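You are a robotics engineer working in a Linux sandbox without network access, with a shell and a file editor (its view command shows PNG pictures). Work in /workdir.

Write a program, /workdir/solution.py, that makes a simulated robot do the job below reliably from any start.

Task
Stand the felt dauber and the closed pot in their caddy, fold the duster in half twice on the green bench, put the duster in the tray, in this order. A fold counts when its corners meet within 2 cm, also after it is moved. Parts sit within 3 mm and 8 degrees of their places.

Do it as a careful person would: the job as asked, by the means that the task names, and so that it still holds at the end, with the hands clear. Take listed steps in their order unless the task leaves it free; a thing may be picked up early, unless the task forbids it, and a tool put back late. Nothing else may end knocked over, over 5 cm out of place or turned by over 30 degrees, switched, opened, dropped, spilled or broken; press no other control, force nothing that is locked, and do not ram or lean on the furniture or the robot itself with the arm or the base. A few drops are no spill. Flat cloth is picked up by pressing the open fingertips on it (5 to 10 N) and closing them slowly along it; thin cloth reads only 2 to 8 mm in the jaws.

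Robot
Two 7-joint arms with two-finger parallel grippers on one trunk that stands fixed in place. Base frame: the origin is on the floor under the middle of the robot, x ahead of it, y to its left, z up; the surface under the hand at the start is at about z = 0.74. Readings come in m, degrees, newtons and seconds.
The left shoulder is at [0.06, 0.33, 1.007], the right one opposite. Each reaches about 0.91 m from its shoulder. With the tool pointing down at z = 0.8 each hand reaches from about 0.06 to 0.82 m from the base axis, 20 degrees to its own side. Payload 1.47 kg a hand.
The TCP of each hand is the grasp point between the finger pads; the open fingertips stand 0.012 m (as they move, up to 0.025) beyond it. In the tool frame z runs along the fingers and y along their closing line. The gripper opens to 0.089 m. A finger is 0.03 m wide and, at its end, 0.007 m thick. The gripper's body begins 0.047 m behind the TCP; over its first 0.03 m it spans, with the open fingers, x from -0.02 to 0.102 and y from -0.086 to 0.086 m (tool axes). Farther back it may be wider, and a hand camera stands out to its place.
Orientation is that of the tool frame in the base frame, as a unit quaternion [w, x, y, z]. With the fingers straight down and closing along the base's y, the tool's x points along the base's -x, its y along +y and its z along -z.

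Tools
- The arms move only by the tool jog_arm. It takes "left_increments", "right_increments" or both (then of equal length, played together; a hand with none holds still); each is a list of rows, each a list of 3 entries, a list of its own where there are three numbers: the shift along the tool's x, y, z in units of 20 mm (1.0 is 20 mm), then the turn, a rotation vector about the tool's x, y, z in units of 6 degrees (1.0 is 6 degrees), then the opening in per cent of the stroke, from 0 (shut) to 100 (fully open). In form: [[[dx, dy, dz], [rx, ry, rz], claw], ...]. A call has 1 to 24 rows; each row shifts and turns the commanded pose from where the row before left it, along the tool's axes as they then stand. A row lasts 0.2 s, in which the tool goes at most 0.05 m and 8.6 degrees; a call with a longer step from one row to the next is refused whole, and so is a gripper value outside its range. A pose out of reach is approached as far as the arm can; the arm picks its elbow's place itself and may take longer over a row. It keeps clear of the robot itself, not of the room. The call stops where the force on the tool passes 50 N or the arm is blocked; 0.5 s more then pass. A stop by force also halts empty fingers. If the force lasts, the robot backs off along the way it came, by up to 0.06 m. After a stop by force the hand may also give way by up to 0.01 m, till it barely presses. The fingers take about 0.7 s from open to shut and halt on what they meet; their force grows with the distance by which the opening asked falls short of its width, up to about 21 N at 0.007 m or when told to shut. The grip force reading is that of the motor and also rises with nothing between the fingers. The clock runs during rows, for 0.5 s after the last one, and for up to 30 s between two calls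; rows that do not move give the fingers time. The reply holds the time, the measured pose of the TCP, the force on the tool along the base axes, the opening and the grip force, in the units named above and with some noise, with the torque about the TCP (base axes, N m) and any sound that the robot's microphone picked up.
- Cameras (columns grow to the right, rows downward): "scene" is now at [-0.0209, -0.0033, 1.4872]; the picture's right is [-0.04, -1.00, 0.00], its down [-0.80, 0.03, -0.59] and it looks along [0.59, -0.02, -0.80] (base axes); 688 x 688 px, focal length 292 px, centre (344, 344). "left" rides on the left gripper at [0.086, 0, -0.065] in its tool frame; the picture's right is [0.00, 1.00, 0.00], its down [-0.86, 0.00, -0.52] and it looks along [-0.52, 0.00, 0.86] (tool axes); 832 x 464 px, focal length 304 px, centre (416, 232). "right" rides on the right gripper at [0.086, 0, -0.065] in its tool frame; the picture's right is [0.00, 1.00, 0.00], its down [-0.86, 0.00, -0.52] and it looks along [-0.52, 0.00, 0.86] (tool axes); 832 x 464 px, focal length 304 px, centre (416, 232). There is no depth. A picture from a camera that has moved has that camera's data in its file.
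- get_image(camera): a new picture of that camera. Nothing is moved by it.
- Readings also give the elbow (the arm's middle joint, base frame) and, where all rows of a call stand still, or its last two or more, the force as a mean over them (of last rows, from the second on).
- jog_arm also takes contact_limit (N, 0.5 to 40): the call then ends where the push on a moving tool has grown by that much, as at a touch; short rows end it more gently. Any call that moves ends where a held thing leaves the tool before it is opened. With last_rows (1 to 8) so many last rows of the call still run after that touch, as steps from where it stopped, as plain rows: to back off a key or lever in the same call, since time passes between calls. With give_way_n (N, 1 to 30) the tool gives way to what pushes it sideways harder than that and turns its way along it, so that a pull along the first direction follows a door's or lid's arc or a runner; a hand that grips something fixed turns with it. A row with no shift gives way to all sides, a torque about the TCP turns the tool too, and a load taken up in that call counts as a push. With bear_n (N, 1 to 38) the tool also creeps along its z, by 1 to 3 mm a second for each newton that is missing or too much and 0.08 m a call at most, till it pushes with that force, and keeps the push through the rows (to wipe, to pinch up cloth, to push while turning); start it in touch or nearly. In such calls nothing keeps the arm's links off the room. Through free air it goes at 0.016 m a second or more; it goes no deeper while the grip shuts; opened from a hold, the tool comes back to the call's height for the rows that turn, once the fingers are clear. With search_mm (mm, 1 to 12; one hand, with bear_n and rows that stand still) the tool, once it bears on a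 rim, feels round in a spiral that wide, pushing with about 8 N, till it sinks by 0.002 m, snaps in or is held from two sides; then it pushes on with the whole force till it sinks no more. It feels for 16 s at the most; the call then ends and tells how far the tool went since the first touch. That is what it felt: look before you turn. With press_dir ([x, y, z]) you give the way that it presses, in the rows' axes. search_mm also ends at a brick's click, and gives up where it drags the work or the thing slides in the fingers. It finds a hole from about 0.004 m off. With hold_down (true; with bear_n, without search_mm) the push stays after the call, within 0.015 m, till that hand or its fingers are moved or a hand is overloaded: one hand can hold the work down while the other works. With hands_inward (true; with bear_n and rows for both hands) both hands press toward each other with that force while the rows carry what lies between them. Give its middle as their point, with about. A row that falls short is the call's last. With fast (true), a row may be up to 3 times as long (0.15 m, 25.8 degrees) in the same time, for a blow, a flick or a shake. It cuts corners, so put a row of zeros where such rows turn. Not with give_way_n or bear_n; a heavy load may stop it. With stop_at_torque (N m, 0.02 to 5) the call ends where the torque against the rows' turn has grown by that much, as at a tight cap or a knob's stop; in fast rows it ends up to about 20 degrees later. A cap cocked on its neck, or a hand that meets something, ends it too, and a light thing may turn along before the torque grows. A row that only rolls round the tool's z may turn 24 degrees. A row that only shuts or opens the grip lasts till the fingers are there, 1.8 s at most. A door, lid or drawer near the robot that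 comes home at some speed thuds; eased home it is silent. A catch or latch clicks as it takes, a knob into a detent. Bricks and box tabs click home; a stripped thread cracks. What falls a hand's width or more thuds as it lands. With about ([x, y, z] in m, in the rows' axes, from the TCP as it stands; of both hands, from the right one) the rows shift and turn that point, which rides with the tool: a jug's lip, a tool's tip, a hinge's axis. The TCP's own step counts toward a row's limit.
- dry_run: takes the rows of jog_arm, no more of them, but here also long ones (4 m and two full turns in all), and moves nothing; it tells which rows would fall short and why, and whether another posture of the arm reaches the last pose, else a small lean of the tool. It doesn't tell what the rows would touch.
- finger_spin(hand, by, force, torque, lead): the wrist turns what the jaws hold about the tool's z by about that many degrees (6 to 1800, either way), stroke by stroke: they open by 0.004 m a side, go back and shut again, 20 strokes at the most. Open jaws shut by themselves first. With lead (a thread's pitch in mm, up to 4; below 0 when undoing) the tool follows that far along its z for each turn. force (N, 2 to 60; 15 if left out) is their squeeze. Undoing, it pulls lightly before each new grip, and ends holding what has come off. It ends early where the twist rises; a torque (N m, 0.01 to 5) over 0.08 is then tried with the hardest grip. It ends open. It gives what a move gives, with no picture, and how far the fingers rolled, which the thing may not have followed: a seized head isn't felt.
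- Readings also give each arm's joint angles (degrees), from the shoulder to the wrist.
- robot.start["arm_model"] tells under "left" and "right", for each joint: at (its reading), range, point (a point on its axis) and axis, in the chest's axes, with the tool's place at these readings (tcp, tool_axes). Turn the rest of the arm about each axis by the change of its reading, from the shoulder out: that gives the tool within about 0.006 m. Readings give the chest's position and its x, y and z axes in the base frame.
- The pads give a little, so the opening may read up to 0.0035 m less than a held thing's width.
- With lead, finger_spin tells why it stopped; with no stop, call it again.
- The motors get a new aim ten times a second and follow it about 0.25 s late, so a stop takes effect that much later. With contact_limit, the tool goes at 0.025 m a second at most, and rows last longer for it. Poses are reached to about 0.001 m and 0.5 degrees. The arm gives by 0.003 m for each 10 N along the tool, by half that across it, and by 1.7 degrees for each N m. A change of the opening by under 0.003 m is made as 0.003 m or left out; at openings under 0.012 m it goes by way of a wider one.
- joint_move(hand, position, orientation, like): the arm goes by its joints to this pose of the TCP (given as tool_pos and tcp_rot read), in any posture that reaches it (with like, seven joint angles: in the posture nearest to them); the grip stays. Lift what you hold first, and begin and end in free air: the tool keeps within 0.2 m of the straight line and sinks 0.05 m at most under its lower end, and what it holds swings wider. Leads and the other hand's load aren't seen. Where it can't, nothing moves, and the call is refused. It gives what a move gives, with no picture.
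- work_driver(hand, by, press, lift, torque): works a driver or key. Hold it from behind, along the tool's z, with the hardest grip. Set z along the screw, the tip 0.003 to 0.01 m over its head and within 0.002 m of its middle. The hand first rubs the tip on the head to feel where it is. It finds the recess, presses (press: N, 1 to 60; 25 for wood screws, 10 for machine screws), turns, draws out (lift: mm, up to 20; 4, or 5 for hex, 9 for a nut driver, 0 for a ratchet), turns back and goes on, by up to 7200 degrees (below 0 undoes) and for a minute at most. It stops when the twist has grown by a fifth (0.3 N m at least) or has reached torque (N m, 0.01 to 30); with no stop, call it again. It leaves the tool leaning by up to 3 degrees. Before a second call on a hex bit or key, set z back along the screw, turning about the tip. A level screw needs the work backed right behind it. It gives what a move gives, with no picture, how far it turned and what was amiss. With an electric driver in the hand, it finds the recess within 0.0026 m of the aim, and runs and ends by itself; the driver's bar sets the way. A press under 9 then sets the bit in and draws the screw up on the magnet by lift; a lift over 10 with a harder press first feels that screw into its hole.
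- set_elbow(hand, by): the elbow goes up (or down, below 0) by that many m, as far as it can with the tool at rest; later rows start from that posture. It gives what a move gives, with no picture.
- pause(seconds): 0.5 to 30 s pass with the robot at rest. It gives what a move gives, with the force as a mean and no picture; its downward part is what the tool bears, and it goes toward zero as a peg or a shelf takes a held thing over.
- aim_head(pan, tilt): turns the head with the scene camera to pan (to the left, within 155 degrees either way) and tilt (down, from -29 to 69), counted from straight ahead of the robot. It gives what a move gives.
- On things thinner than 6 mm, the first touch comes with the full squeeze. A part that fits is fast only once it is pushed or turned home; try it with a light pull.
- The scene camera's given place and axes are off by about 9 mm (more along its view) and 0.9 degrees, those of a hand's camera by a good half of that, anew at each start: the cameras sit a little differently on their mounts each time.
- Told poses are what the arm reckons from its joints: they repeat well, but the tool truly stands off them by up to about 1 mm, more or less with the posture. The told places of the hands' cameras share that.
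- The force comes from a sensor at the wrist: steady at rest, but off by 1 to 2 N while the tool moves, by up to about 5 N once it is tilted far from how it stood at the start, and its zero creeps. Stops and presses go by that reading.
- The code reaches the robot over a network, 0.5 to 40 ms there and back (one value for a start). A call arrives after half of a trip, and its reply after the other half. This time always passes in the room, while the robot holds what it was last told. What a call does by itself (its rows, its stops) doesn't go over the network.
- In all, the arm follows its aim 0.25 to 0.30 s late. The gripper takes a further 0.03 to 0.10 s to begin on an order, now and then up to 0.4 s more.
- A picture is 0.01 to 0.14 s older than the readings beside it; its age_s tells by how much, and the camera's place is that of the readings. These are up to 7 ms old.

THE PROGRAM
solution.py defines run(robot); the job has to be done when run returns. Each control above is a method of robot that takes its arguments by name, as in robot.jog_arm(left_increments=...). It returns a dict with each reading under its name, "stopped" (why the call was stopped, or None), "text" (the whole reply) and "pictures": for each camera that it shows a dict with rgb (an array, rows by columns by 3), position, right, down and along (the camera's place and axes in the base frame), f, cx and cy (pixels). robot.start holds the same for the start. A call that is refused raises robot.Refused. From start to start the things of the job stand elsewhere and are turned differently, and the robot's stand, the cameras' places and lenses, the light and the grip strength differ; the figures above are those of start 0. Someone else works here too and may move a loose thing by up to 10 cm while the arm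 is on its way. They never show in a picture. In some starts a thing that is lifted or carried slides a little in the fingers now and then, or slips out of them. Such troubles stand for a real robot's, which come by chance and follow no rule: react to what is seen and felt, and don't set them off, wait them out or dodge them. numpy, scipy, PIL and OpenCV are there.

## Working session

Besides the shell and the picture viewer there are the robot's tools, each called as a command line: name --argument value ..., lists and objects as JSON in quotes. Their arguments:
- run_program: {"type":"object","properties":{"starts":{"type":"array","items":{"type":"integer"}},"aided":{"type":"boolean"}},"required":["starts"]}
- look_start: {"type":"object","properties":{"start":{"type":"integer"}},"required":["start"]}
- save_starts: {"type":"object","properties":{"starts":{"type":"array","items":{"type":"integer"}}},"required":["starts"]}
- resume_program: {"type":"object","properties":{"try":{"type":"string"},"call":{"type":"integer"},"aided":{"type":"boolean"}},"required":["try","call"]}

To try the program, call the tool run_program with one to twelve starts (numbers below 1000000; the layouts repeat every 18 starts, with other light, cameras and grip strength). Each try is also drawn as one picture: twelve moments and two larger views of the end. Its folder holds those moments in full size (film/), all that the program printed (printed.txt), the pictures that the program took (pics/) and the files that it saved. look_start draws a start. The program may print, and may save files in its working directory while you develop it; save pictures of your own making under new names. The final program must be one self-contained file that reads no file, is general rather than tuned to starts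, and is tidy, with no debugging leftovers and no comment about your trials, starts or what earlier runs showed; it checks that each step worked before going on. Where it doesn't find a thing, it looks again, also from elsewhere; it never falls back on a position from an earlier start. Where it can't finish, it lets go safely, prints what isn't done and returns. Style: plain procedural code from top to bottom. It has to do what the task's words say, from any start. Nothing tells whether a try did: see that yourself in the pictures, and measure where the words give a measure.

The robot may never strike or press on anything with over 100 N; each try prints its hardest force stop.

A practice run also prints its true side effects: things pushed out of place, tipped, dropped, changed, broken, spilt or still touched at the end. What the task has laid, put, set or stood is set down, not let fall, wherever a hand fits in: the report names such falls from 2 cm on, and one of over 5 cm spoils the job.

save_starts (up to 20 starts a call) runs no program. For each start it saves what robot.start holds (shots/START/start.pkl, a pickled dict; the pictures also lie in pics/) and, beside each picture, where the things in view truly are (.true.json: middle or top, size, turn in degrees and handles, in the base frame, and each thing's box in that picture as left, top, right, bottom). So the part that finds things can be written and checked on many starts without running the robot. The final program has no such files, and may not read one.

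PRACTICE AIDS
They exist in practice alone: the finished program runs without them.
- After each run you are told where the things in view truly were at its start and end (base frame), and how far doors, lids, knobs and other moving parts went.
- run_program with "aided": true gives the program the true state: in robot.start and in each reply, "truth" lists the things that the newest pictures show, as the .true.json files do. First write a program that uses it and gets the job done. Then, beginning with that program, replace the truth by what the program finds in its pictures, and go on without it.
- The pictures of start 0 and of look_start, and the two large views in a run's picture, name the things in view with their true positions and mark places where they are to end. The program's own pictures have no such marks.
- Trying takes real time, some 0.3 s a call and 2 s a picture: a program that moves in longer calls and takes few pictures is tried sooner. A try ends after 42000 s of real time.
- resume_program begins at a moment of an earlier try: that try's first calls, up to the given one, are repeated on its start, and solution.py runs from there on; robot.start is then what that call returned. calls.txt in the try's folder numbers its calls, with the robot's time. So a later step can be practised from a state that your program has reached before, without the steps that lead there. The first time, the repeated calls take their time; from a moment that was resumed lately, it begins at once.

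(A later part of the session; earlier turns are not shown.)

```bash
cd /workdir; cat src/d_cloth.py
```

```text
# ---------------------------------------------------------------- seeing the duster

EDGE = 0.31   # the duster's side
BLUR = 0.004  # by how much cloth looks wider than it is


def area(outline):
    return np.sum(outline[:, 0] * np.roll(outline[:, 1], -1) - outline[:, 1] * np.roll(outline[:, 0], -1)) / 2


def cover(outline):
    return area(outline) / EDGE ** 2


def mark_out():
    """Finds the middle of the free patch of bench between its left edge and the rigid things."""
    near, left = S['corner']
    right = others()[:, 1].max() + 0.005
    S['patch'] = np.array([max(near + 0.025, 0.32) + EDGE / 2, min((left + right) / 2, right + 0.19, left - 0.165)])


def trace_duster(view, centre, z):
    """The duster's outline at height z, as points 1 mm apart that run anticlockwise, or None."""
    colour, grid = chart(view, view['colour'], centre, 0.35, z, 0.001)
    (near, left), x, y = S['corner'], grid[..., 0], grid[..., 1]
    green = (x > near + 0.01) & (y < left - 0.01) & (y > others()[:, 1].max() + 0.01)
    yellow = np.where(green, colour[..., 0] - colour[..., 1] > 0.42, colour[..., 1] < -0.33) & (y < left + 0.06)
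    yellow = cv2.morphologyEx(yellow.astype(np.uint8), cv2.MORPH_OPEN, np.ones((3, 3), np.uint8))
    contours = [c for c in cv2.findContours(yellow, cv2.RETR_EXTERNAL, cv2.CHAIN_APPROX_NONE)[0] if cv2.contourArea(c) > 5000]
    if not contours:
        return None
    columns, rows = max(contours, key=cv2.contourArea)[:, 0].T
    points = gaussian_filter1d(grid[rows, columns, :2], 1.5, axis=0, mode='wrap')
    run = np.r_[0, np.cumsum(length(np.diff(points, axis=0)))]
    points = np.stack([np.interp(np.arange(0, run[-1], 0.001), run, axis) for axis in points.T], 1)
    return points if area(points) > 0 else points[::-1]


def see_duster(centre, z=1.12):
    """Looks for the duster, first round centre, till all of it is in view. Its outline, or None."""
    spots = [S['patch'], AT['tray'][:2], AT['caddy'][:2]]
    for _ in range(5):
        hand = 'left' if centre[1] > S['patch'][1] - 0.15 else 'right'
        park(OTHER[hand])
        hover(hand, centre + [0, 0.4 * (z - 0.895)], z, 180 * SIDE[hand] + 90, 100)
        view = S['view'] = look(hand)
        outline = trace_duster(view, centre, BENCH + 0.002)
        if outline is None:
            centre, spots, z = spots[0], spots[1:] + spots[:1], 1.12
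            continue
        rows = project(view, np.c_[outline, np.full(len(outline), BENCH)])[:, 1]
        if 3 < rows.min() and rows.max() < 320:
            break
        centre, z = (outline.min(0) + outline.max(0)) / 2 + [0, 0.03 if rows.min() <= 3 else -0.03], 1.12
    return outline


def vertices(outline):
    """The outline's sharp points: their numbers, the angles there and the directions that halve them."""
    ahead, behind = (bearing((np.roll(outline, k, 0) - outline).T) for k in (-25, 25))
    angle = (behind - ahead) % 360
    sharp = np.flatnonzero((angle == minimum_filter1d(angle, 41, mode='wrap')) & (angle < 150))
    return [(i, angle[i], heading(ahead[i] + angle[i] / 2)) for i in sharp]


def cramped(spot):
    return length(others()[:, :2] - spot).min() < 0.035


def by_hand(a, b):
    """Two spots in the order left hand, right hand."""
    return (a, b) if heading(60) @ (a - b) > 0 else (b, a)


def strain(hand, spot, line=None):
    """By how many degrees the hand has to lean to reach a spot on the bench."""
    return length(leaned(hand, pose_of(hand, spot, BENCH + TIP, 0, (0, 0)), line)[4:6])


def best_edge(outline, inward=None):
    """The two vertices, in anticlockwise order, that look most like the ends of one of the duster's edges, or None.

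    If a direction is given, the duster has to lie on that side of the edge.
    """
    choices = [(12, None)]
    points = [v for v in vertices(outline) if not cramped(outline[v[0]] + 0.03 * v[2])]
    for a in points:
        for b in points:
            ends, chord = outline[[a[0], b[0]]], outline[b[0]] - outline[a[0]]
            if 0.17 < length(chord) < EDGE + 0.05 and (inward is None or left_of(unit(chord)) @ inward > 0.8):
                between = np.roll(outline, -a[0], 0)[:(b[0] - a[0]) % len(outline)]
                bulge = abs((between - ends[0]) @ left_of(unit(chord))).max()
                flaw = abs(length(chord) - EDGE) / 0.03 + (abs(a[1] - 92) + abs(b[1] - 92)) / 30 + bulge / 0.02
                flaw += sum(map(strain, SIDE, by_hand(*ends))) / 8 - 0.7 * left_of(unit(chord)) @ S['hem']
                flaw += 1.5 * sum(length(ends - tried).max() < 0.04 for tried in S['in vain'])
                choices.append((flaw, (a, b)))
    return min(choices, key=lambda choice: choice[0])[1]


def sides_of(outline):
    """The middles of the four sides of a duster that lies as a rectangle, anticlockwise, and how far its outline strays from them."""
    box = cv2.boxPoints(cv2.minAreaRect((outline * 1000).astype(np.float32))).astype(float) / 1000
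    box = box if area(box) > 0 else box[::-1]
    middles, stray = [], 0
    for a, b in zip(box, np.roll(box, -1, 0)):
        along, inward = (outline - (a + b) / 2) @ unit(b - a), (outline - a) @ left_of(unit(b - a))
        side = (abs(along) < length(b - a) / 2 - 0.02) & (inward < np.ptp(inward) / 2)
        middles.append((a + b) / 2 + np.median(inward[side]) * left_of(unit(b - a)))
        stray = max(stray, np.ptp(inward[side]))
    return np.array(middles), stray


def side_facing(outline, way):
    """The middle of the side that faces this way, and the direction from there into the duster."""
    middles = sides_of(outline)[0]
    side = np.argmax(middles @ way)
    return middles[side], unit(middles[side - 2] - middles[side])


def lies_as(outline, long, short, slack):
    """True if the outline is a rectangle of about these measures."""
    middles, stray = sides_of(outline)
    measures = np.sort(length(middles[:2] - middles[2:])) - BLUR
    return stray < 2 * slack and (abs(measures - [short, long]) < slack).all()


def is_square(outline):
    """True if the duster lies folded twice, even if its layers have shifted."""
    return outline is not None and lies_as(outline, EDGE / 2 + 0.012, EDGE / 2, 0.018)


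def stagger(outline):
    """How far the top layer's edges show inside the outline at the open corner: at the side opposite the last crease and at the other."""
    sides = [side_facing(outline, way) for way in (-S['crease'], left_of(S['crease']))]
    corner = sides[0][0] + sides[1][0] - sides_of(outline)[0].mean(0)
    depth, run = np.meshgrid(np.arange(0, 0.05, 0.0005), np.arange(0, 0.03, 0.001), indexing='ij')
    light, found = S['view']['colour'] @ np.float32([0.5, 0, 1]), []
    for (_, inward), (_, along) in (sides, sides[::-1]):
        step = 0
        for slant in np.linspace(-0.25, 0.25, 11):
            spots = corner + (depth + slant * run)[..., None] * inward + (run + 0.006)[..., None] * along
            pixels = project(S['view'], np.dstack([spots, np.full(depth.shape, BENCH + 0.008)]))
            patch = cv2.remap(light.astype(np.float32), pixels.astype(np.float32), None, cv2.INTER_LINEAR)
            step = np.maximum(step, np.median(gaussian_filter1d(patch, 1, 0, 1) - gaussian_filter1d(patch, 8, 0, 1), 1))
        edges = np.flatnonzero((step > 0.0075) & (-step == minimum_filter1d(-step, 13)))
        found.append(depth[edges.max(initial=0), 0])
    return np.array(found)


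# ---------------------------------------------------------------- touching the duster

def has_cloth(hand):
    return 0.0008 <= width(hand) < 0.03


def share(gap):
    return gap / STROKE * 100


def tips_at(hand, spot, height, lean=(0, 0), yaw=None, grip=None):
    """The pose that has the shut fingertips at this height over a spot."""
    pose = pose_of(hand, spot, BENCH + height + TIP, yaw, lean, grip)
    pose[:3] = np.r_[spot, BENCH + height] - TIP * frame(leaned(hand, pose))[:, 2]
    return leaned(hand, pose)


def straddle(hand, spot, along, gap):
    """Brings the fingers over a spot, level with each other and a gap apart along a direction."""
    park(OTHER[hand])
    yaw = nearest(bearing(along) + 90, 180 * SIDE[hand], 180)
    return hover(hand, spot, 0.85, yaw, share(gap), leaned(hand, pose_of(hand, spot, 0.86, yaw, (0, 0)), left_of(along))[4:6])


def touch(hands):
    """Lowers the fingertips till they touch. Gives the loads that were felt just before."""
    travel({hand: [pose_of(hand, z=BENCH + 0.055)] for hand in hands}, rest=2)
    idle = [load(hand) for hand in hands]
    for hand in hands:
        move(hand, z=BENCH + 0.008, step=0.005, contact_limit=3)
    return idle


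def pinch(hands, force=8):
    """Presses the open fingertips on the cloth and closes them along it, again where they stay empty. True if each hand has it."""
    start = {hand: pose_of(hand, z=BENCH + 0.055) for hand in hands}
    for _ in range(2):
        travel({hand: [pose_of(hand, z=BENCH + 0.055), start[hand]] for hand in hands})
        touch(hands)
        play({hand: [pose_of(hand, grip=AIM[hand][6] * part) for part in np.r_[1, 1, 1, np.linspace(1, 0, 8), 0, 0]] for hand in hands}, bear_n=force)
        hands = [hand for hand in hands if not has_cloth(hand)]
        if not hands:
            return True
        force = 10
    return False


def pinch_edge(hand, edge, inward, depth, most):
    """Pins all layers with one finger and pushes their edge up to it with the other.

    A bunch thicker than most lies crosswise and is gripped anew. Gives its first thickness, or None if the hand is empty.
    """
    span, tilt = depth + 0.007, 1.5
    if not straddle(hand, edge + inward * (depth - span / 2), inward, span):
        return None
    roll = AIM[hand][4:6].copy()
    move(hand, lean=roll + tilt * inward)
    idle = touch([hand])[0]
    for _ in range(3):
        play({hand: [pose_of(hand, lean=roll + tilt * inward)] * 5}, bear_n=10)
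        force, torque = load(hand) - idle
        uneven = -(torque[:2] @ left_of(inward) + 0.02 * force[:2] @ inward) / max(force[2], 5) / (span + 0.007) - 0.05
        if abs(uneven) < 0.15:
            break
        tilt += 1.6 * np.clip(uneven, -0.5, 0.5)
    pinned = AIM[hand][:2] + inward * span / 2

    def drawn_to(gaps):
        return {hand: [pose_of(hand, pinned - inward * gap / 2, lean=roll + tilt * span / max(gap, 0.02) * inward, grip=share(gap)) for gap in gaps]}

    play(drawn_to(np.r_[np.linspace(span, 0, 9)[1:], 0, 0]), bear_n=10)
    thickness = width(hand)
    for force in (4, 3):
        if width(hand) > most:
            play(drawn_to([0.02, 0.02]), bear_n=10)
            play(drawn_to([0.012, 0.006, 0, 0, 0]), bear_n=force)
    return thickness if has_cloth(hand) else release([hand])


def release(hands, opening=30):
    """Opens the fingers where they are and lifts them clear."""
    travel({hand: [pose_of(hand, grip=opening)] for hand in hands}, rest=1)
    for hand in hands:
        rise(hand, 0.86)


def drape(hand, end, way):
    """Lowers cloth that hangs from one hand along a slope, so that it trails behind the hand, and lets go."""
    steps = ((-0.2, AIM[hand][2]), (-0.12, min(AIM[hand][2], 0.92)), (0, BENCH + 0.035))
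    for _ in range(2):
        if travel({hand: [leaned(hand, pose_of(hand, end + s * way, z, lean=(0, 0))) for s, z in steps]}, 0.025) or not has_cloth(hand):
            break
    release([hand])
    S['hem'] = np.zeros(2)


def abandon():
    """After a grip is lost: lays down on the patch what a hand still holds."""
    keeper = next((hand for hand in SIDE if has_cloth(hand) and AIM[hand][2] > 0.8), None)
    release([hand for hand in SIDE if hand != keeper])
    if keeper:
        park(OTHER[keeper])
        drape(keeper, S['patch'] - [0.11, 0], heading(180))


def pair_turn():
    return nearest(bearing(AIM['left'] - AIM['right']), 60)


def hover_pair(a, b, opening):
    """Brings the hands over two spots, with their fingers closing across the line between them. True if they got there."""
    a, b = by_hand(a, b)
    turn, leans = nearest(bearing(a - b), 60), []
    for hand, spot in zip(SIDE, (a, b)):
        lean = leaned(hand, pose_of(hand, spot, 0.85, 0, (0, 0)), heading(turn))[4:6]
        leans.append(lean if length(lean) < 20 else (0, 0))
    return (hover('left', a, 0.85, turn + 180, opening, leans[0]) and hover('right', b - [0, 0.15], 0.85, turn - 180, opening)
            and hover('right', b, 0.85, AIM['right'][3], lean=leans[1]))


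def carry_pair(steps, span=None, step=0.025, **options):
    """Moves both hands as one through steps of (middle, z, turn, opening); a z of None keeps the height. True if they got through."""
    span, now = span or length((AIM['left'] - AIM['right'])[:2]), pair_turn()
    return travel({hand: [leaned(hand, pose_of(hand, middle + side * span / 2 * heading(turn), z, AIM[hand][3] + turn - now, (0, 0), grip))
                          for middle, z, turn, grip in steps] for hand, side in SIDE.items()}, step, **options)


def lift_pair(first, spot, z):
    """Lifts the cloth to the first height, then on to z over a spot, with the hands side by side."""
    middle, turn = (AIM['left'] + AIM['right'])[:2] / 2, pair_turn()
    steps = [(middle + t * (spot - middle), first + (z - first) * min(1.5 * t, 1), turn + t * (90 - turn), 0) for t in np.linspace(0, 1, 7)]
    return carry_pair(steps + steps[-1:] * 3) and all(map(has_cloth, SIDE))


def stretch():
    """Draws the hands apart till the cloth between them is taut. The span to go on with, or None if a hand has lost it."""
    travel({hand: [pose_of(hand, (AIM[hand][0], S['patch'][1] + side * 0.2))] for hand, side in SIDE.items()}, 0.005, contact_limit=2.5)
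    return length((pos('left') - pos('right'))[:2]) - 0.007 if all(map(has_cloth, SIDE)) else None


# ---------------------------------------------------------------- spreading the duster

def shake_out(outline):
    """Lifts the duster by a single layer, so that it falls open, and lays it on the patch."""
    points = sorted(vertices(outline), key=lambda v: v[1])
    spots = [outline[i] + (0.03 if angle < 70 else 0.055) * halving for i, angle, halving in points]
    spots = sorted([spot for spot in spots if not cramped(spot)] or [outline.mean(0)],
                   key=lambda spot: sum(length(spot - tried).min() < 0.03 for tried in S['in vain']))[:3]
    for spot in spots:
        S['in vain'].append(np.array([spot]))
        hand = min(SIDE, key=lambda hand: length(spot - shoulder(hand)[:2]))
        if straddle(hand, spot, left_of(unit(spot - shoulder(hand)[:2])), 0.04) and pinch([hand], 6) and (width(hand) < 0.005 or spot is spots[-1]):
            rise(hand, 1.15)
            return drape(hand, S['patch'] - [0.11, 0], heading(180))
        release([hand])


def spread(outline, a, b, top_only):
    """Takes the duster by two vertices, stretches it in the air and draws it down on the patch, with the same face up.

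    This leaves a hem tucked under the edge that was held.
    """
    inward = left_of(unit(outline[b[0]] - outline[a[0]]))
    deep, opening, force = (0.013, 45, 6) if top_only else (0.005, 55, 8)
    if not (hover_pair(*[outline[i] + 0.029 * halving + deep * inward for i, _, halving in (a, b)], opening) and pinch(SIDE, force)):
        return release(SIDE)
    way = heading(0 if inward @ left_of(heading(pair_turn())) > 0 else 180)
    end = np.array([min(S['patch'][0] + 0.22, 0.75) if way[0] > 0 else max(S['corner'][0] + 0.03, 0.3), S['patch'][1]])
    span = lift_pair(0.82, end - 0.3 * way, 1.07) and stretch()
    if span and cover(outline) > 0.86:
        carry_pair([(end + s * way, 1.07, 90, 0) for s in np.repeat([-0.24, -0.33, -0.24, -0.3, -0.3, -0.3], 2)], span, 0.1, fast=True)
    slope = ((-0.31, 1.05), (-0.28, 1.0), (-0.03, 0.785), (0, 0.769))
    if not (span and all(map(has_cloth, SIDE)) and carry_pair([(end + s * way, z, 90, 0) for s, z in slope], span)):
        return abandon()
    play({hand: [pose_of(hand, AIM[hand][:2] + 0.024 * part * way, grip=55 * part) for part in np.r_[0, 0, np.linspace(0, 1, 6), 1]] for hand in SIDE})
    release(SIDE, 55)
    S['hem'] = way


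def drag(middle, inward):
    """Slides the duster by one edge to the end of the patch."""
    if hover_pair(middle - 0.1 * left_of(inward), middle + 0.1 * left_of(inward), 0):
        touch(SIDE)
        carry_pair([(middle, None, pair_turn(), 0)] * 2 + [(drag_end(middle, inward), None, 90, 0)], step=0.018, bear_n=3)
    release(SIDE, 0)


def drag_end(middle, inward):
    return np.array([np.clip(middle[0] - 0.13 * np.sign(inward[0]), max(S['corner'][0] + 0.04, 0.31), 0.755), S['patch'][1]])


def unroll(outline):
    """Slides the duster away from the side that may be tucked under, after sliding it back if there is no room. False if it cannot."""
    for _ in range(2):
        edge = best_edge(outline, S['hem'])
        if edge is None:
            return False
        a, b = outline[[edge[0][0], edge[1][0]]]
        inward = left_of(unit(b - a))
        middle = (a + b) / 2 + 0.04 * inward
        if (middle - drag_end(middle, inward)) @ inward > 0.06:
            drag(middle, inward)
            return True
        middle, inward = side_facing(outline, S['hem'])
        drag(middle + 0.02 * inward, inward)
        outline = see_duster(S['patch'])
        if outline is None:
            break
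    return False


# ---------------------------------------------------------------- folding the duster

def fold_sheet(outline):
    """Lifts the flat duster along a middle line, so that the halves hang together, and lays it down as a strip."""
    middles = sides_of(outline)[0]
    lines = [by_hand(a + 0.018 * unit(b - a), b + 0.018 * unit(a - b)) for a, b in zip(middles[:2], middles[2:])]
    line = min(lines, key=lambda ends: sum(map(strain, SIDE, ends)) - 6 * abs(unit(ends[0] - ends[1])[0]))
    if not (hover_pair(*line, 50) and pinch(SIDE)):
        return release(SIDE)
    way = heading(180)
    end = S['patch'] + 0.14 * way
    span = lift_pair(0.925, end - 0.28 * way, 0.925) and stretch()
    slope = ((-0.27, 0.905), (-0.17, 0.88), (-0.12, 0.85), (-0.06, 0.8), (-0.02, 0.775), (0, 0.772))
    if not (span and carry_pair([(end + s * way, z, 90, 0) for s, z in slope], span, 0.02)):
        return abandon()
    for _ in range(2):
        if carry_pair([(end + s * way, z, 90, 20) for s, z in ((0, 0.772), (0, 0.776), (0.04, 0.782), (0.04, 0.86))], step=0.02):
            break
    S['hem'] = np.zeros(2)


def fold_strip(outline):
    """Takes both layers at the strip's right end and carries them over in an arc to its left end."""
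    middles = sides_of(outline)[0]
    start, goal = sorted(middles[np.argmax(length(middles[:2] - middles[2:]))::2], key=lambda middle: middle[1])
    way, depth = unit(goal - start), 0.042
    S['crease'] = -way
    thickness = pinch_edge('left', start, way, depth, 0.0078)
    if not thickness:
        return
    doubled = 0.0055 < thickness < 0.0078
    radius = (length(goal - start) - (0.009 if doubled else 0.019)) / 2 - depth
    way = unit(way - 0.018 * left_of(way))
    arc = [(radius * (1 - np.cos(a)), radius * np.sin(a), np.interp(a, [1.05, 2.6], [0, 30]), 0) for a in np.radians(np.r_[15:151:15, 162, 172])]
    off = [(2 * radius, 0.014, 30, 25)] * 3 + [(2 * radius + 0.025, 0.053, 30, 25), (2 * radius + 0.025, 0.078, 0, 25)]
    arc, off = ([tips_at('left', start + (depth + s) * way, height + 0.002, -lean * way, grip=grip) for s, height, lean, grip in steps] for steps in (arc, off))
    if travel({'left': arc}, 0.02) and not travel({'left': off}, 0.02):
        travel({'left': off[2:]}, 0.02)
    release(['left'])


def pat(outline):
    """Brushes the open side of the folded duster, which the grip has bent up, outward and presses it down."""
    edge, inward = side_facing(outline, -S['crease'])
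    for aside in (0, 0.055):
        spot = edge + aside * left_of(inward)
        if straddle('left', spot + 0.075 * inward, left_of(inward), 0):
            travel({'left': [tips_at('left', spot + s * inward, height) for s, height in ((0.075, 0.018), (0.02, 0.012))]}, 0.015)
            move('left', z=BENCH + 0.008, step=0.005, contact_limit=3)
            play({'left': [AIM['left']] * 6}, bear_n=15)
    rise('left', 0.86)


def is_neat(outline):
    return is_square(outline) and length(stagger(outline)) < 0.026


def is_flat(outline):
    """True if the duster lies open, with none of its corners turned in."""
    if cover(outline) < 0.975 or not lies_as(outline, EDGE, EDGE, 0.011):
        return False
    inward = side_facing(outline, heading(0))[1]
    return min(np.ptp(outline @ unit(inward + side * left_of(inward))) for side in (1, -1)) > EDGE * 2 ** 0.5 - 0.019


def lay_flat(outline):
    """Works on the duster till it lies flat and open. Its outline, or None."""
    S['hem'], S['in vain'], hemmed, fails = np.zeros(2), [], False, 0
    for _ in range(40):
        if outline is None or is_flat(outline):
            return outline
        before, edge = outline, best_edge(outline)
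        if hemmed and cover(outline) > 0.86:
            unroll(outline)
            outline, hemmed = see_duster(S['patch']), False
        elif edge and fails < 3 and from_tray(outline) > 0.14:
            spread(outline, *edge, top_only=fails > 0 and cover(outline) < 0.6)
            outline, hemmed = see_duster(S['patch']), S['hem'].any()
            if outline is not None:
                fails = fails + 1 if cover(outline) < min(cover(before) + 0.1, 0.74) else 0
                if length(outline.mean(0) - before.mean(0)) < 0.02:
                    S['in vain'].append(before[[edge[0][0], edge[1][0]]])
        else:
            shake_out(outline)
            outline, hemmed, fails = see_duster(S['patch']), False, 0
    return None


def fold_duster():
    """Spreads the duster and folds it twice, starting over where a step has gone wrong. Its outline when folded, or None."""
    outline = see_duster(S['patch'])
    for _ in range(8):
        outline = lay_flat(outline)
        if outline is None:
            break
        fold_sheet(outline)
        outline = see_duster(S['patch'])
        for _ in range(2):
            if outline is not None and lies_as(outline, EDGE, EDGE / 2, 0.008):
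                fold_strip(outline)
                outline = see_duster(S['patch'] + [-0.06, 0.08], 0.97)
                if is_square(outline):
                    pat(outline)
                    outline = see_duster(outline.mean(0), 0.97)
                    if is_neat(outline):
                        return outline
    return None


# ---------------------------------------------------------------- the duster into the tray

def way_in():
    """The direction along the tray in which the duster goes into it."""
    return heading(nearest(AT['tray'][3], -90, 90))


def doorstep():
    """Where the folded duster is to lie before the tray, and the way that its last crease is to face there."""
    wall = AT['tray'][:2] - 0.11 * way_in()
    for more in range(0, 31, 5):
        way = heading(bearing(way_in()) + more)
        goal = wall - (0.12 + 0.08 * abs(way @ left_of(way_in()))) * way
        if strain('right', wall - 0.09 * way, left_of(way)) < 16 and min(strain(hand, goal) for hand in SIDE) < 6:
            break
    return goal, way


def slide(outline, goal, way):
    """Slides the folded duster to a goal under the fingertips, turning its last crease to face this way."""
    middle, turn = sides_of(outline)[0].mean(0), nearest(bearing(way) - bearing(-side_facing(outline, S['crease'])[1]), 0)
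    hand = min(SIDE, key=lambda hand: strain(hand, middle) + strain(hand, goal))
    if straddle(hand, middle, heading(bearing(goal - shoulder(hand)[:2]) + 90 - turn), 0.05):
        touch([hand])
        travel({hand: [AIM[hand]] * 2 + [leaned(hand, pose_of(hand, goal, yaw=AIM[hand][3] + turn, lean=(0, 0)))]}, 0.018, bear_n=5)
        S['crease'] = way
    rise(hand, 0.86)


def draw_in(outline):
    """Takes the folded duster by its last crease and draws it low over the rim, so that its layers stay together. True if it was taken."""
    edge, inward = side_facing(outline, S['crease'])
    thickness = pinch_edge('right', edge, inward, 0.05, 0.02)
    if not thickness:
        return False
    way, here, yaw = way_in(), AIM['right'][:2], AIM['right'][3]
    path = [tips_at('right', here, 0.015), tips_at('right', here - 0.02 * inward, 0.065)]
    yaw += nearest(bearing(way) - bearing(-inward), 0)
    path += [tips_at('right', AT['tray'][:2] + s * way, height, yaw=yaw) for s, height in ((-0.09, 0.065), (-0.04, 0.055), (0, 0.035), (0.058 if thickness > 0.009 else 0.035, 0.017))]
    travel({'right': path}, 0.015)
    move('right', grip=25, rest=2)
    move('right', AIM['right'][:2] + 0.015 * way, AIM['right'][2] + 0.04, step=0.015)
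    rise('right', 0.86)
    S['crease'] = way
    return True


def smooth(outline, crease, other):
    """Pins a crease with one finger and strokes the top layer out with the other, on the half that is far from the other crease."""
    edge, inward = side_facing(outline, crease)
    pinned = edge + 0.015 * inward - 0.03 * other
    back = np.clip((edge - AT['tray'][:2]) @ inward + 0.085, 0, 0.015)
    if straddle('right', pinned + 0.009 * inward, inward, 0.058):
        travel({'right': [pose_of('right', z=BENCH + 0.06), pose_of('right', pinned + 0.029 * inward, BENCH + 0.035)]}, 0.012)
        move('right', z=BENCH + 0.008, step=0.005, contact_limit=3)
        play({'right': [AIM['right']] * 3}, bear_n=10)
        play({'right': [pose_of('right', pinned + (0.029 + part * (0.012 - back)) * inward, grip=share(0.058 + part * 0.024))
                        for part in np.r_[np.linspace(0, 1, 6), 1]]}, bear_n=10)
    rise('right', 0.86)


def from_tray(outline):
    """How far the duster reaches from the tray's middle toward any of its walls."""
    return abs((outline - AT['tray'][:2]) @ np.array([way_in(), left_of(way_in())]).T).max()


def see_both(centre):
    """Looks at the duster and finds the tray anew. The duster's outline, or None."""
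    outline = see_duster(centre, 0.97)
    tray = find(S['view'], 'tray', AT['tray'], 0.05)
    if tray is None:
        survey(['tray'])
    else:
        AT['tray'] = tray
    return outline


def lay_in_tray(outline):
    """Brings the folded duster into the tray. True if it is seen to lie there with its corners together."""
    for _ in range(7):
        if not is_square(outline) or length(outline.mean(0) - AT['tray'][:2]) < 0.16:
            break
        goal, way = doorstep()
        edge, inward = side_facing(outline, S['crease'])
        if length(edge + EDGE / 4 * inward - goal) < 0.018 and inward @ way < -0.97:
            outline = see_both(AT['tray'][:2] if draw_in(outline) else goal)
        else:
            slide(outline, goal, way)
            outline = see_both(goal + [0, 0.01])
    creases = [S['crease'], -left_of(S['crease'])]
    for strokes in range(7):
        if not is_square(outline) or from_tray(outline) > 0.115:
            return False
        excess = stagger(outline) - [0.0115, 0.015]
        if strokes == 6 or strokes and excess.max() < 0:
            break
        worse = int(strokes > 0 and excess[1] > excess[0])
        smooth(outline, creases[worse], creases[1 - worse])
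        outline = see_both(AT['tray'][:2])
    return length(stagger(outline)) < 0.022
```

```bash
cd /workdir; cat src/a_motion.py src/c_parts.py
```

```text
"""Stands the dauber and the closed pot in their caddy, folds the duster twice and lays it in the tray.

A pose is [x, y, z, yaw, lean x, lean y, opening]: the TCP in metres, the turn of the hand about the upright
and the lean of its fingertips in degrees, and the opening in per cent.
"""
import cv2
import numpy as np
from scipy.ndimage import gaussian_filter1d, minimum_filter1d
from scipy.optimize import least_squares
from scipy.spatial.transform import Rotation as Rot

BENCH = 0.74     # height of the bench
TIP = 0.025      # from the TCP to the tips of the shut fingers
STROKE = 0.0888  # full opening of the fingers
SIDE = {'left': 1, 'right': -1}
OTHER = {'left': 'right', 'right': 'left'}
S = {}    # the robot, its last reply and what has been measured
AIM = {}  # the commanded pose of each hand
AT = {}   # where each rigid thing was last seen


def heading(degrees):
    return np.array([np.cos(np.radians(degrees)), np.sin(np.radians(degrees))])


def bearing(vector):
    return np.degrees(np.arctan2(vector[1], vector[0]))


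def length(vector):
    return np.linalg.norm(vector, axis=-1)


def unit(vector):
    return vector / max(length(vector), 1e-9)


def left_of(vector):
    return np.array([-vector[1], vector[0]])


def nearest(angle, wanted, period=360):
    return wanted + (angle - wanted + period / 2) % period - period / 2


# ---------------------------------------------------------------- moving

def pos(hand):
    return np.array(S['reply'][hand + '_tool_pos'], float)


def width(hand):
    return S['reply'][hand + '_grip_width']


def load(hand):
    """The force and the torque on the tool."""
    return np.array([S['reply'][hand + '_force'], S['reply'][hand + '_torque']])


def frame(pose):
    """The tool's axes in a pose."""
    lean = Rot.from_rotvec(np.radians([pose[5], -pose[4], 0]))
    return (lean * Rot.from_euler('z', pose[3], degrees=True)).as_matrix() @ np.diag([-1., 1, -1])


def measured(hand):
    """The pose that the readings tell."""
    w, x, y, z = S['reply'][hand + '_tcp_rot']
    axes = Rot.from_quat([x, y, z, w]).as_matrix()
    lean = np.degrees(np.arccos(np.clip(-axes[2, 2], -1, 1))) * unit(axes[:2, 2])
    upright = Rot.from_rotvec(np.radians([-lean[1], lean[0], 0])).as_matrix() @ axes
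    return np.r_[pos(hand), nearest(bearing(-upright[:, 0]), AIM[hand][3]), lean, AIM[hand][6]]


def pose_of(hand, xy=None, z=None, yaw=None, lean=None, grip=None):
    """The hand's commanded pose with some entries changed."""
    pose = AIM[hand].copy()
    for value, entry in ((xy, slice(0, 2)), (z, 2), (yaw, 3), (lean, slice(4, 6)), (grip, 6)):
        if value is not None:
            pose[entry] = value
    return pose


def shoulder(hand):
    return S['chest'] + S['model'][hand]['point'][0]


def wrist_ray(hand, pose):
    return pose[:3] - 0.247 * frame(pose)[:, 2] - shoulder(hand)


def in_reach(hand, pose):
    return 0.235 < length(wrist_ray(hand, pose)) < 0.705


def leaned(hand, pose, line=None):
    """The pose with as much added lean as brings it within reach; if a line is given, along that line only."""
    pose, away = pose.copy(), unit((pose[:3] - shoulder(hand))[:2])
    if line is not None:
        away = line * np.sign(line @ away)
    while not in_reach(hand, pose) and length(pose[4:6]) < 45:
        pose[4:6] += away * np.sign(length(wrist_ray(hand, pose)) - 0.5)
    return pose


def forward(hand, joints):
    """Elbow, TCP and tool axes at these joint angles."""
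    model = S['model'][hand]
    turns = Rot.from_rotvec(np.array(model['axis']) * np.radians(joints - model['at'])[:, None]).as_matrix()
    axes, shift, points = np.eye(3), S['chest'], []
    for turn, point in zip(turns, np.array(model['point'])):
        points.append(axes @ point + shift)
        shift = shift + axes @ (point - turn @ point)
        axes = axes @ turn
    return points[3], axes @ model['tcp'] + shift, axes @ np.array(model['tool_axes']).T


def posture(hand, pose):
    """Joint angles that reach the pose with the elbow swung outward, or None."""
    side, wanted, ray = SIDE[hand], frame(pose), unit(wrist_ray(hand, pose))
    outward = unit(side * np.cross([0, 0, 1], ray))
    normal = heading(-30) @ [outward, side * np.cross(ray, outward)]

    def miss(joints):
        elbow, tcp, axes = forward(hand, joints)
        return np.r_[tcp - pose[:3], 0.3 * Rot.from_matrix(wanted.T @ axes).as_rotvec(), 0.05 * (elbow - shoulder(hand)) @ normal]

    limits = np.array(S['model'][hand]['range']) + [6, -6]
    limits[1, 0] = 0
    guess = [-side * bearing(ray) - 60, 40, 70, 120, -35, 55, side * (pose[3] - bearing(ray)) - 155]
    solved = least_squares(miss, np.clip(guess, limits[:, 0] + 1, limits[:, 1] - 1), bounds=limits.T, x_scale=50, max_nfev=60)
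    return solved.x if length(solved.fun[:6]) < 0.001 else None


def swing(hand, pose):
    """Moves by the joints into a roomy posture. True if that was possible."""
    joints = posture(hand, pose)
    if joints is None:
        return False
    x, y, z, w = Rot.from_matrix(frame(pose)).as_quat()
    try:
        S['reply'] = S['robot'].joint_move(hand=hand, position=pose[:3].tolist(), orientation=[w, x, y, z], like=joints.tolist())
    except S['robot'].Refused:
        return False
    AIM[hand] = np.r_[pose[:6], AIM[hand][6]]
    if S['reply']['stopped']:
        AIM[hand] = measured(hand)
    return not S['reply']['stopped']


def play(paths, **options):
    """Runs equally long lists of poses, one row each. True if they were run to the end."""
    for first in range(0, len(next(iter(paths.values()))), 24):
        rows = {hand + '_increments': [] for hand in paths}
        for hand, poses in paths.items():
            for pose in poses[first:first + 24]:
                back = frame(AIM[hand]).T
                shift = back @ (pose[:3] - AIM[hand][:3]) / 0.02
                turn = np.degrees(Rot.from_matrix(back @ frame(pose)).as_rotvec()) / 6
                rows[hand + '_increments'].append([shift.tolist(), turn.tolist(), float(np.clip(pose[6], 0, 100))])
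                AIM[hand] = pose
        S['reply'] = S['robot'].jog_arm(**rows, **options)
        cut = S['reply']['stopped'] or 'out of reach' in S['reply']['text']
        for hand in paths:
            if cut or 'bear_n' in options or length(pos(hand) - AIM[hand][:3]) > 0.015:
                AIM[hand] = measured(hand)
        if cut:
            return False
    return True


def travel(ways, step=0.035, rest=0, **options):
    """Takes one hand, or both in step, through their lists of poses."""
    paths = {hand: [AIM[hand]] for hand in ways}
    for goals in zip(*ways.values()):
        changes = [goal - paths[hand][-1] for hand, goal in zip(ways, goals)]
        count = max(max(length(d[:3]) / step, (abs(d[3]) + length(d[4:6])) / 8, 1) for d in changes)
        for hand, goal in zip(ways, goals):
            paths[hand] += list(np.linspace(paths[hand][-1], goal, int(np.ceil(count - 1e-6)) + 1)[1:])
    return play({hand: path[1:] + [path[-1]] * rest for hand, path in paths.items()}, **options)


def move(hand, xy=None, z=None, yaw=None, lean=None, grip=None, **options):
    return travel({hand: [pose_of(hand, xy, z, yaw, lean, grip)]}, **options)


def rise(hand, z):
    """Lifts a hand that is lower than z. A stop that letting go has caused is passed over."""
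    for _ in range(2):
        if AIM[hand][2] < z - 0.005:
            travel({hand: [leaned(hand, pose_of(hand, z=z))]})


def hover(hand, xy, z, yaw, grip=None, lean=(0, 0)):
    """Takes an empty hand over everything on the bench to a pose. True if it got there."""
    goal = leaned(hand, pose_of(hand, xy, z, yaw, lean, grip))
    far = length(goal[:2] - AIM[hand][:2]) > 0.2 or abs(yaw - AIM[hand][3]) > 40
    level = max(z, 0.98 if far else 0.85)
    rise(hand, level)
    above = leaned(hand, pose_of(hand, xy, level, yaw, lean, grip))
    if far:
        swing(hand, above)
    return travel({hand: [above, goal]}) or travel({hand: [above, goal]})


def park(hand):
    """Takes a hand out of the other one's way, sideways at first where the two are close."""
    spot, gap = np.array([0.42, SIDE[hand] * 0.56]), (AIM[hand] - AIM[OTHER[hand]])[:2]
    if length(AIM[hand][:2] - spot) > 0.02:
        if length(gap) < 0.26:
            travel({hand: [leaned(hand, pose_of(hand, AIM[OTHER[hand]][:2] + 0.28 * unit(gap), max(AIM[hand][2], 0.88)))]})
        hover(hand, spot, 1.06, 270 if hand == 'left' else -150, 100)


# ---------------------------------------------------------------- dauber, pot and lid

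# For each part: the height of the grip over its foot, its width there and the opening to come down with.
GRIPS = {'dauber': (0.047, 0.019, 50), 'pot': (0.041, 0.049, 80), 'lid': (0.045, 0.018, 50)}
YAW = {'left': 255, 'right': -90}


def survey(names, first=0):
    """Looks over the bench, stretch by stretch, till these things are found. True if all are."""
    park('left')
    missing = set(names)
    for offset in np.roll([(0.15, -0.44), (0.1, -0.56), (0.2, -0.26), (0.36, -0.42), (0.06, -0.36), (0.3, -0.6)], -first, 0):
        spot = S['corner'] + offset
        hover('right', (max(spot[0], 0.32), spot[1]), 1.05, -90, 100)
        view = look('right')
        for name in sorted(missing):
            place = find(view, name, spot, 0.2)
            if place is not None:
                AT[name] = place
                missing.remove(name)
        if not missing:
            return True
    return False


def inspect(hand, name, yaw):
    """Comes nearer to a part and finds it anew, till it is where it was expected. True if it is."""
    for z in (0.95, 0.87, 0.87, 0.87):
        hover(hand, AT[name][:2], z, yaw, 100)
        place = find(look(hand), name, AT[name], 0.04, AT[name][2])
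        if place is None:
            return False
        shift, AT[name] = length((place - AT[name])[:2]), place
        if z < 0.9 and shift < 0.008:
            return True
    return False


def seat_of(name):
    return placed(np.array(SEATS[name]), AT['caddy'])


def others(name=None):
    """Points on the rigid things besides this one."""
    return np.vstack([placed(THINGS[other][0], AT[other]) for other in AT if other != name])


def choose_grip(name):
    """A hand that reaches the part and its seat, and a yaw at which the fingers have room."""
    near = others(name) - AT[name][:3]
    near = near[near[:, 2] > 0.02, :2]
    choices = []
    for hand in ('right', 'left'):
        for turn in (0, -30, 30, -60, 60, -90):
            yaw = YAW[hand] + turn
            crowd = np.sum((abs(near @ heading(yaw)) < 0.022) & (abs(near @ heading(yaw + 90)) < GRIPS[name][2] / 200 * STROKE + 0.02))
            lean = sum(length(leaned(hand, pose_of(hand, spot[:2], BENCH + 0.05, yaw, (0, 0)))[4:6]) for spot in (AT[name], seat_of(name)))
            choices.append((lean + crowd, len(choices), hand, yaw))
    return min(choices)[2:]


def holds(hand, name):
    return abs(width(hand) - GRIPS[name][1]) < 0.006


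def pick(hand, name):
    """Comes down on a standing part and grips it. True if it is held."""
    height, _, opening = GRIPS[name]
    move(hand, AT[name][:2], AT[name][2] + height + 0.05, grip=opening, rest=1)
    if move(hand, z=AT[name][2] + height, lean=(0, 0), step=0.005, contact_limit=4):
        move(hand, grip=0)
    return holds(hand, name)


def let_go(hand, name):
    move(hand, grip=(GRIPS[name][1] + 0.014) / STROKE * 100, rest=1)
    rise(hand, 0.86)


def carry(hand, name, spot):
    """Carries the held part just over what is in the way, to above a spot. True if it is still held."""
    points, way = others(name), spot[:2] - AIM[hand][:2]
    along = np.clip((points[:, :2] - AIM[hand][:2]) @ unit(way), 0, length(way))
    in_way = length(points[:, :2] - AIM[hand][:2] - np.outer(along, unit(way))) < THINGS[name][2] / 2 + 0.012
    z = np.max(points[in_way, 2], initial=spot[2] + 0.012) + 0.012 + GRIPS[name][0]
    travel({hand: [pose_of(hand, z=z), pose_of(hand, spot[:2], z, YAW[hand], (0, 0))]}, step=0.02, rest=1)
    return holds(hand, name)


def insert(hand, name):
    """Lowers the held part into its seat, feeling for it if need be. True if it has sunk in."""
    home = seat_of(name)[2] + GRIPS[name][0]
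    if move(hand, z=home - 0.006, step=0.005, contact_limit=4):
        return False
    if pos(hand)[2] < home + 0.016:
        play({hand: [AIM[hand]] * 8}, bear_n=10)
        if pos(hand)[2] > home + 0.007:
            play({hand: [AIM[hand]] * 3}, bear_n=10, search_mm=6)
    return pos(hand)[2] < home + 0.007


def seated(hand, name):
    """Looks at the caddy from above. True if the part is seen in its seat."""
    for _ in range(2):
        hover(hand, seat_of('pot')[:2] / 2 + seat_of('dauber')[:2] / 2, 0.9, YAW[hand], 100)
        view = look(hand)
        caddy = find(view, 'caddy', AT['caddy'], 0.04)
        if caddy is not None:
            AT['caddy'] = caddy
            seat = seat_of(name)
            place = find(view, name, seat, 0.02, seat[2])
            if place is not None:
                AT[name] = place
            return place is not None and length(place[:2] - seat[:2]) < 0.004
        if not survey(['caddy']):
            return False
    return False


def stow(name):
    """Brings a part to its seat. True once it is seen there."""
    for attempt in range(6):
        hand, yaw = choose_grip(name)
        park(OTHER[hand])
        if seated(hand, name):
            return True
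        if not inspect(hand, name, yaw):
            survey([name], attempt)
            continue
        start = AT[name].copy()
        if pick(hand, name) and carry(hand, name, seat_of(name)) and not insert(hand, name) and carry(hand, name, start):
            move(hand, z=start[2] + GRIPS[name][0] - 0.01, step=0.005, contact_limit=4)
        let_go(hand, name)
    return seated(hand, name)
```

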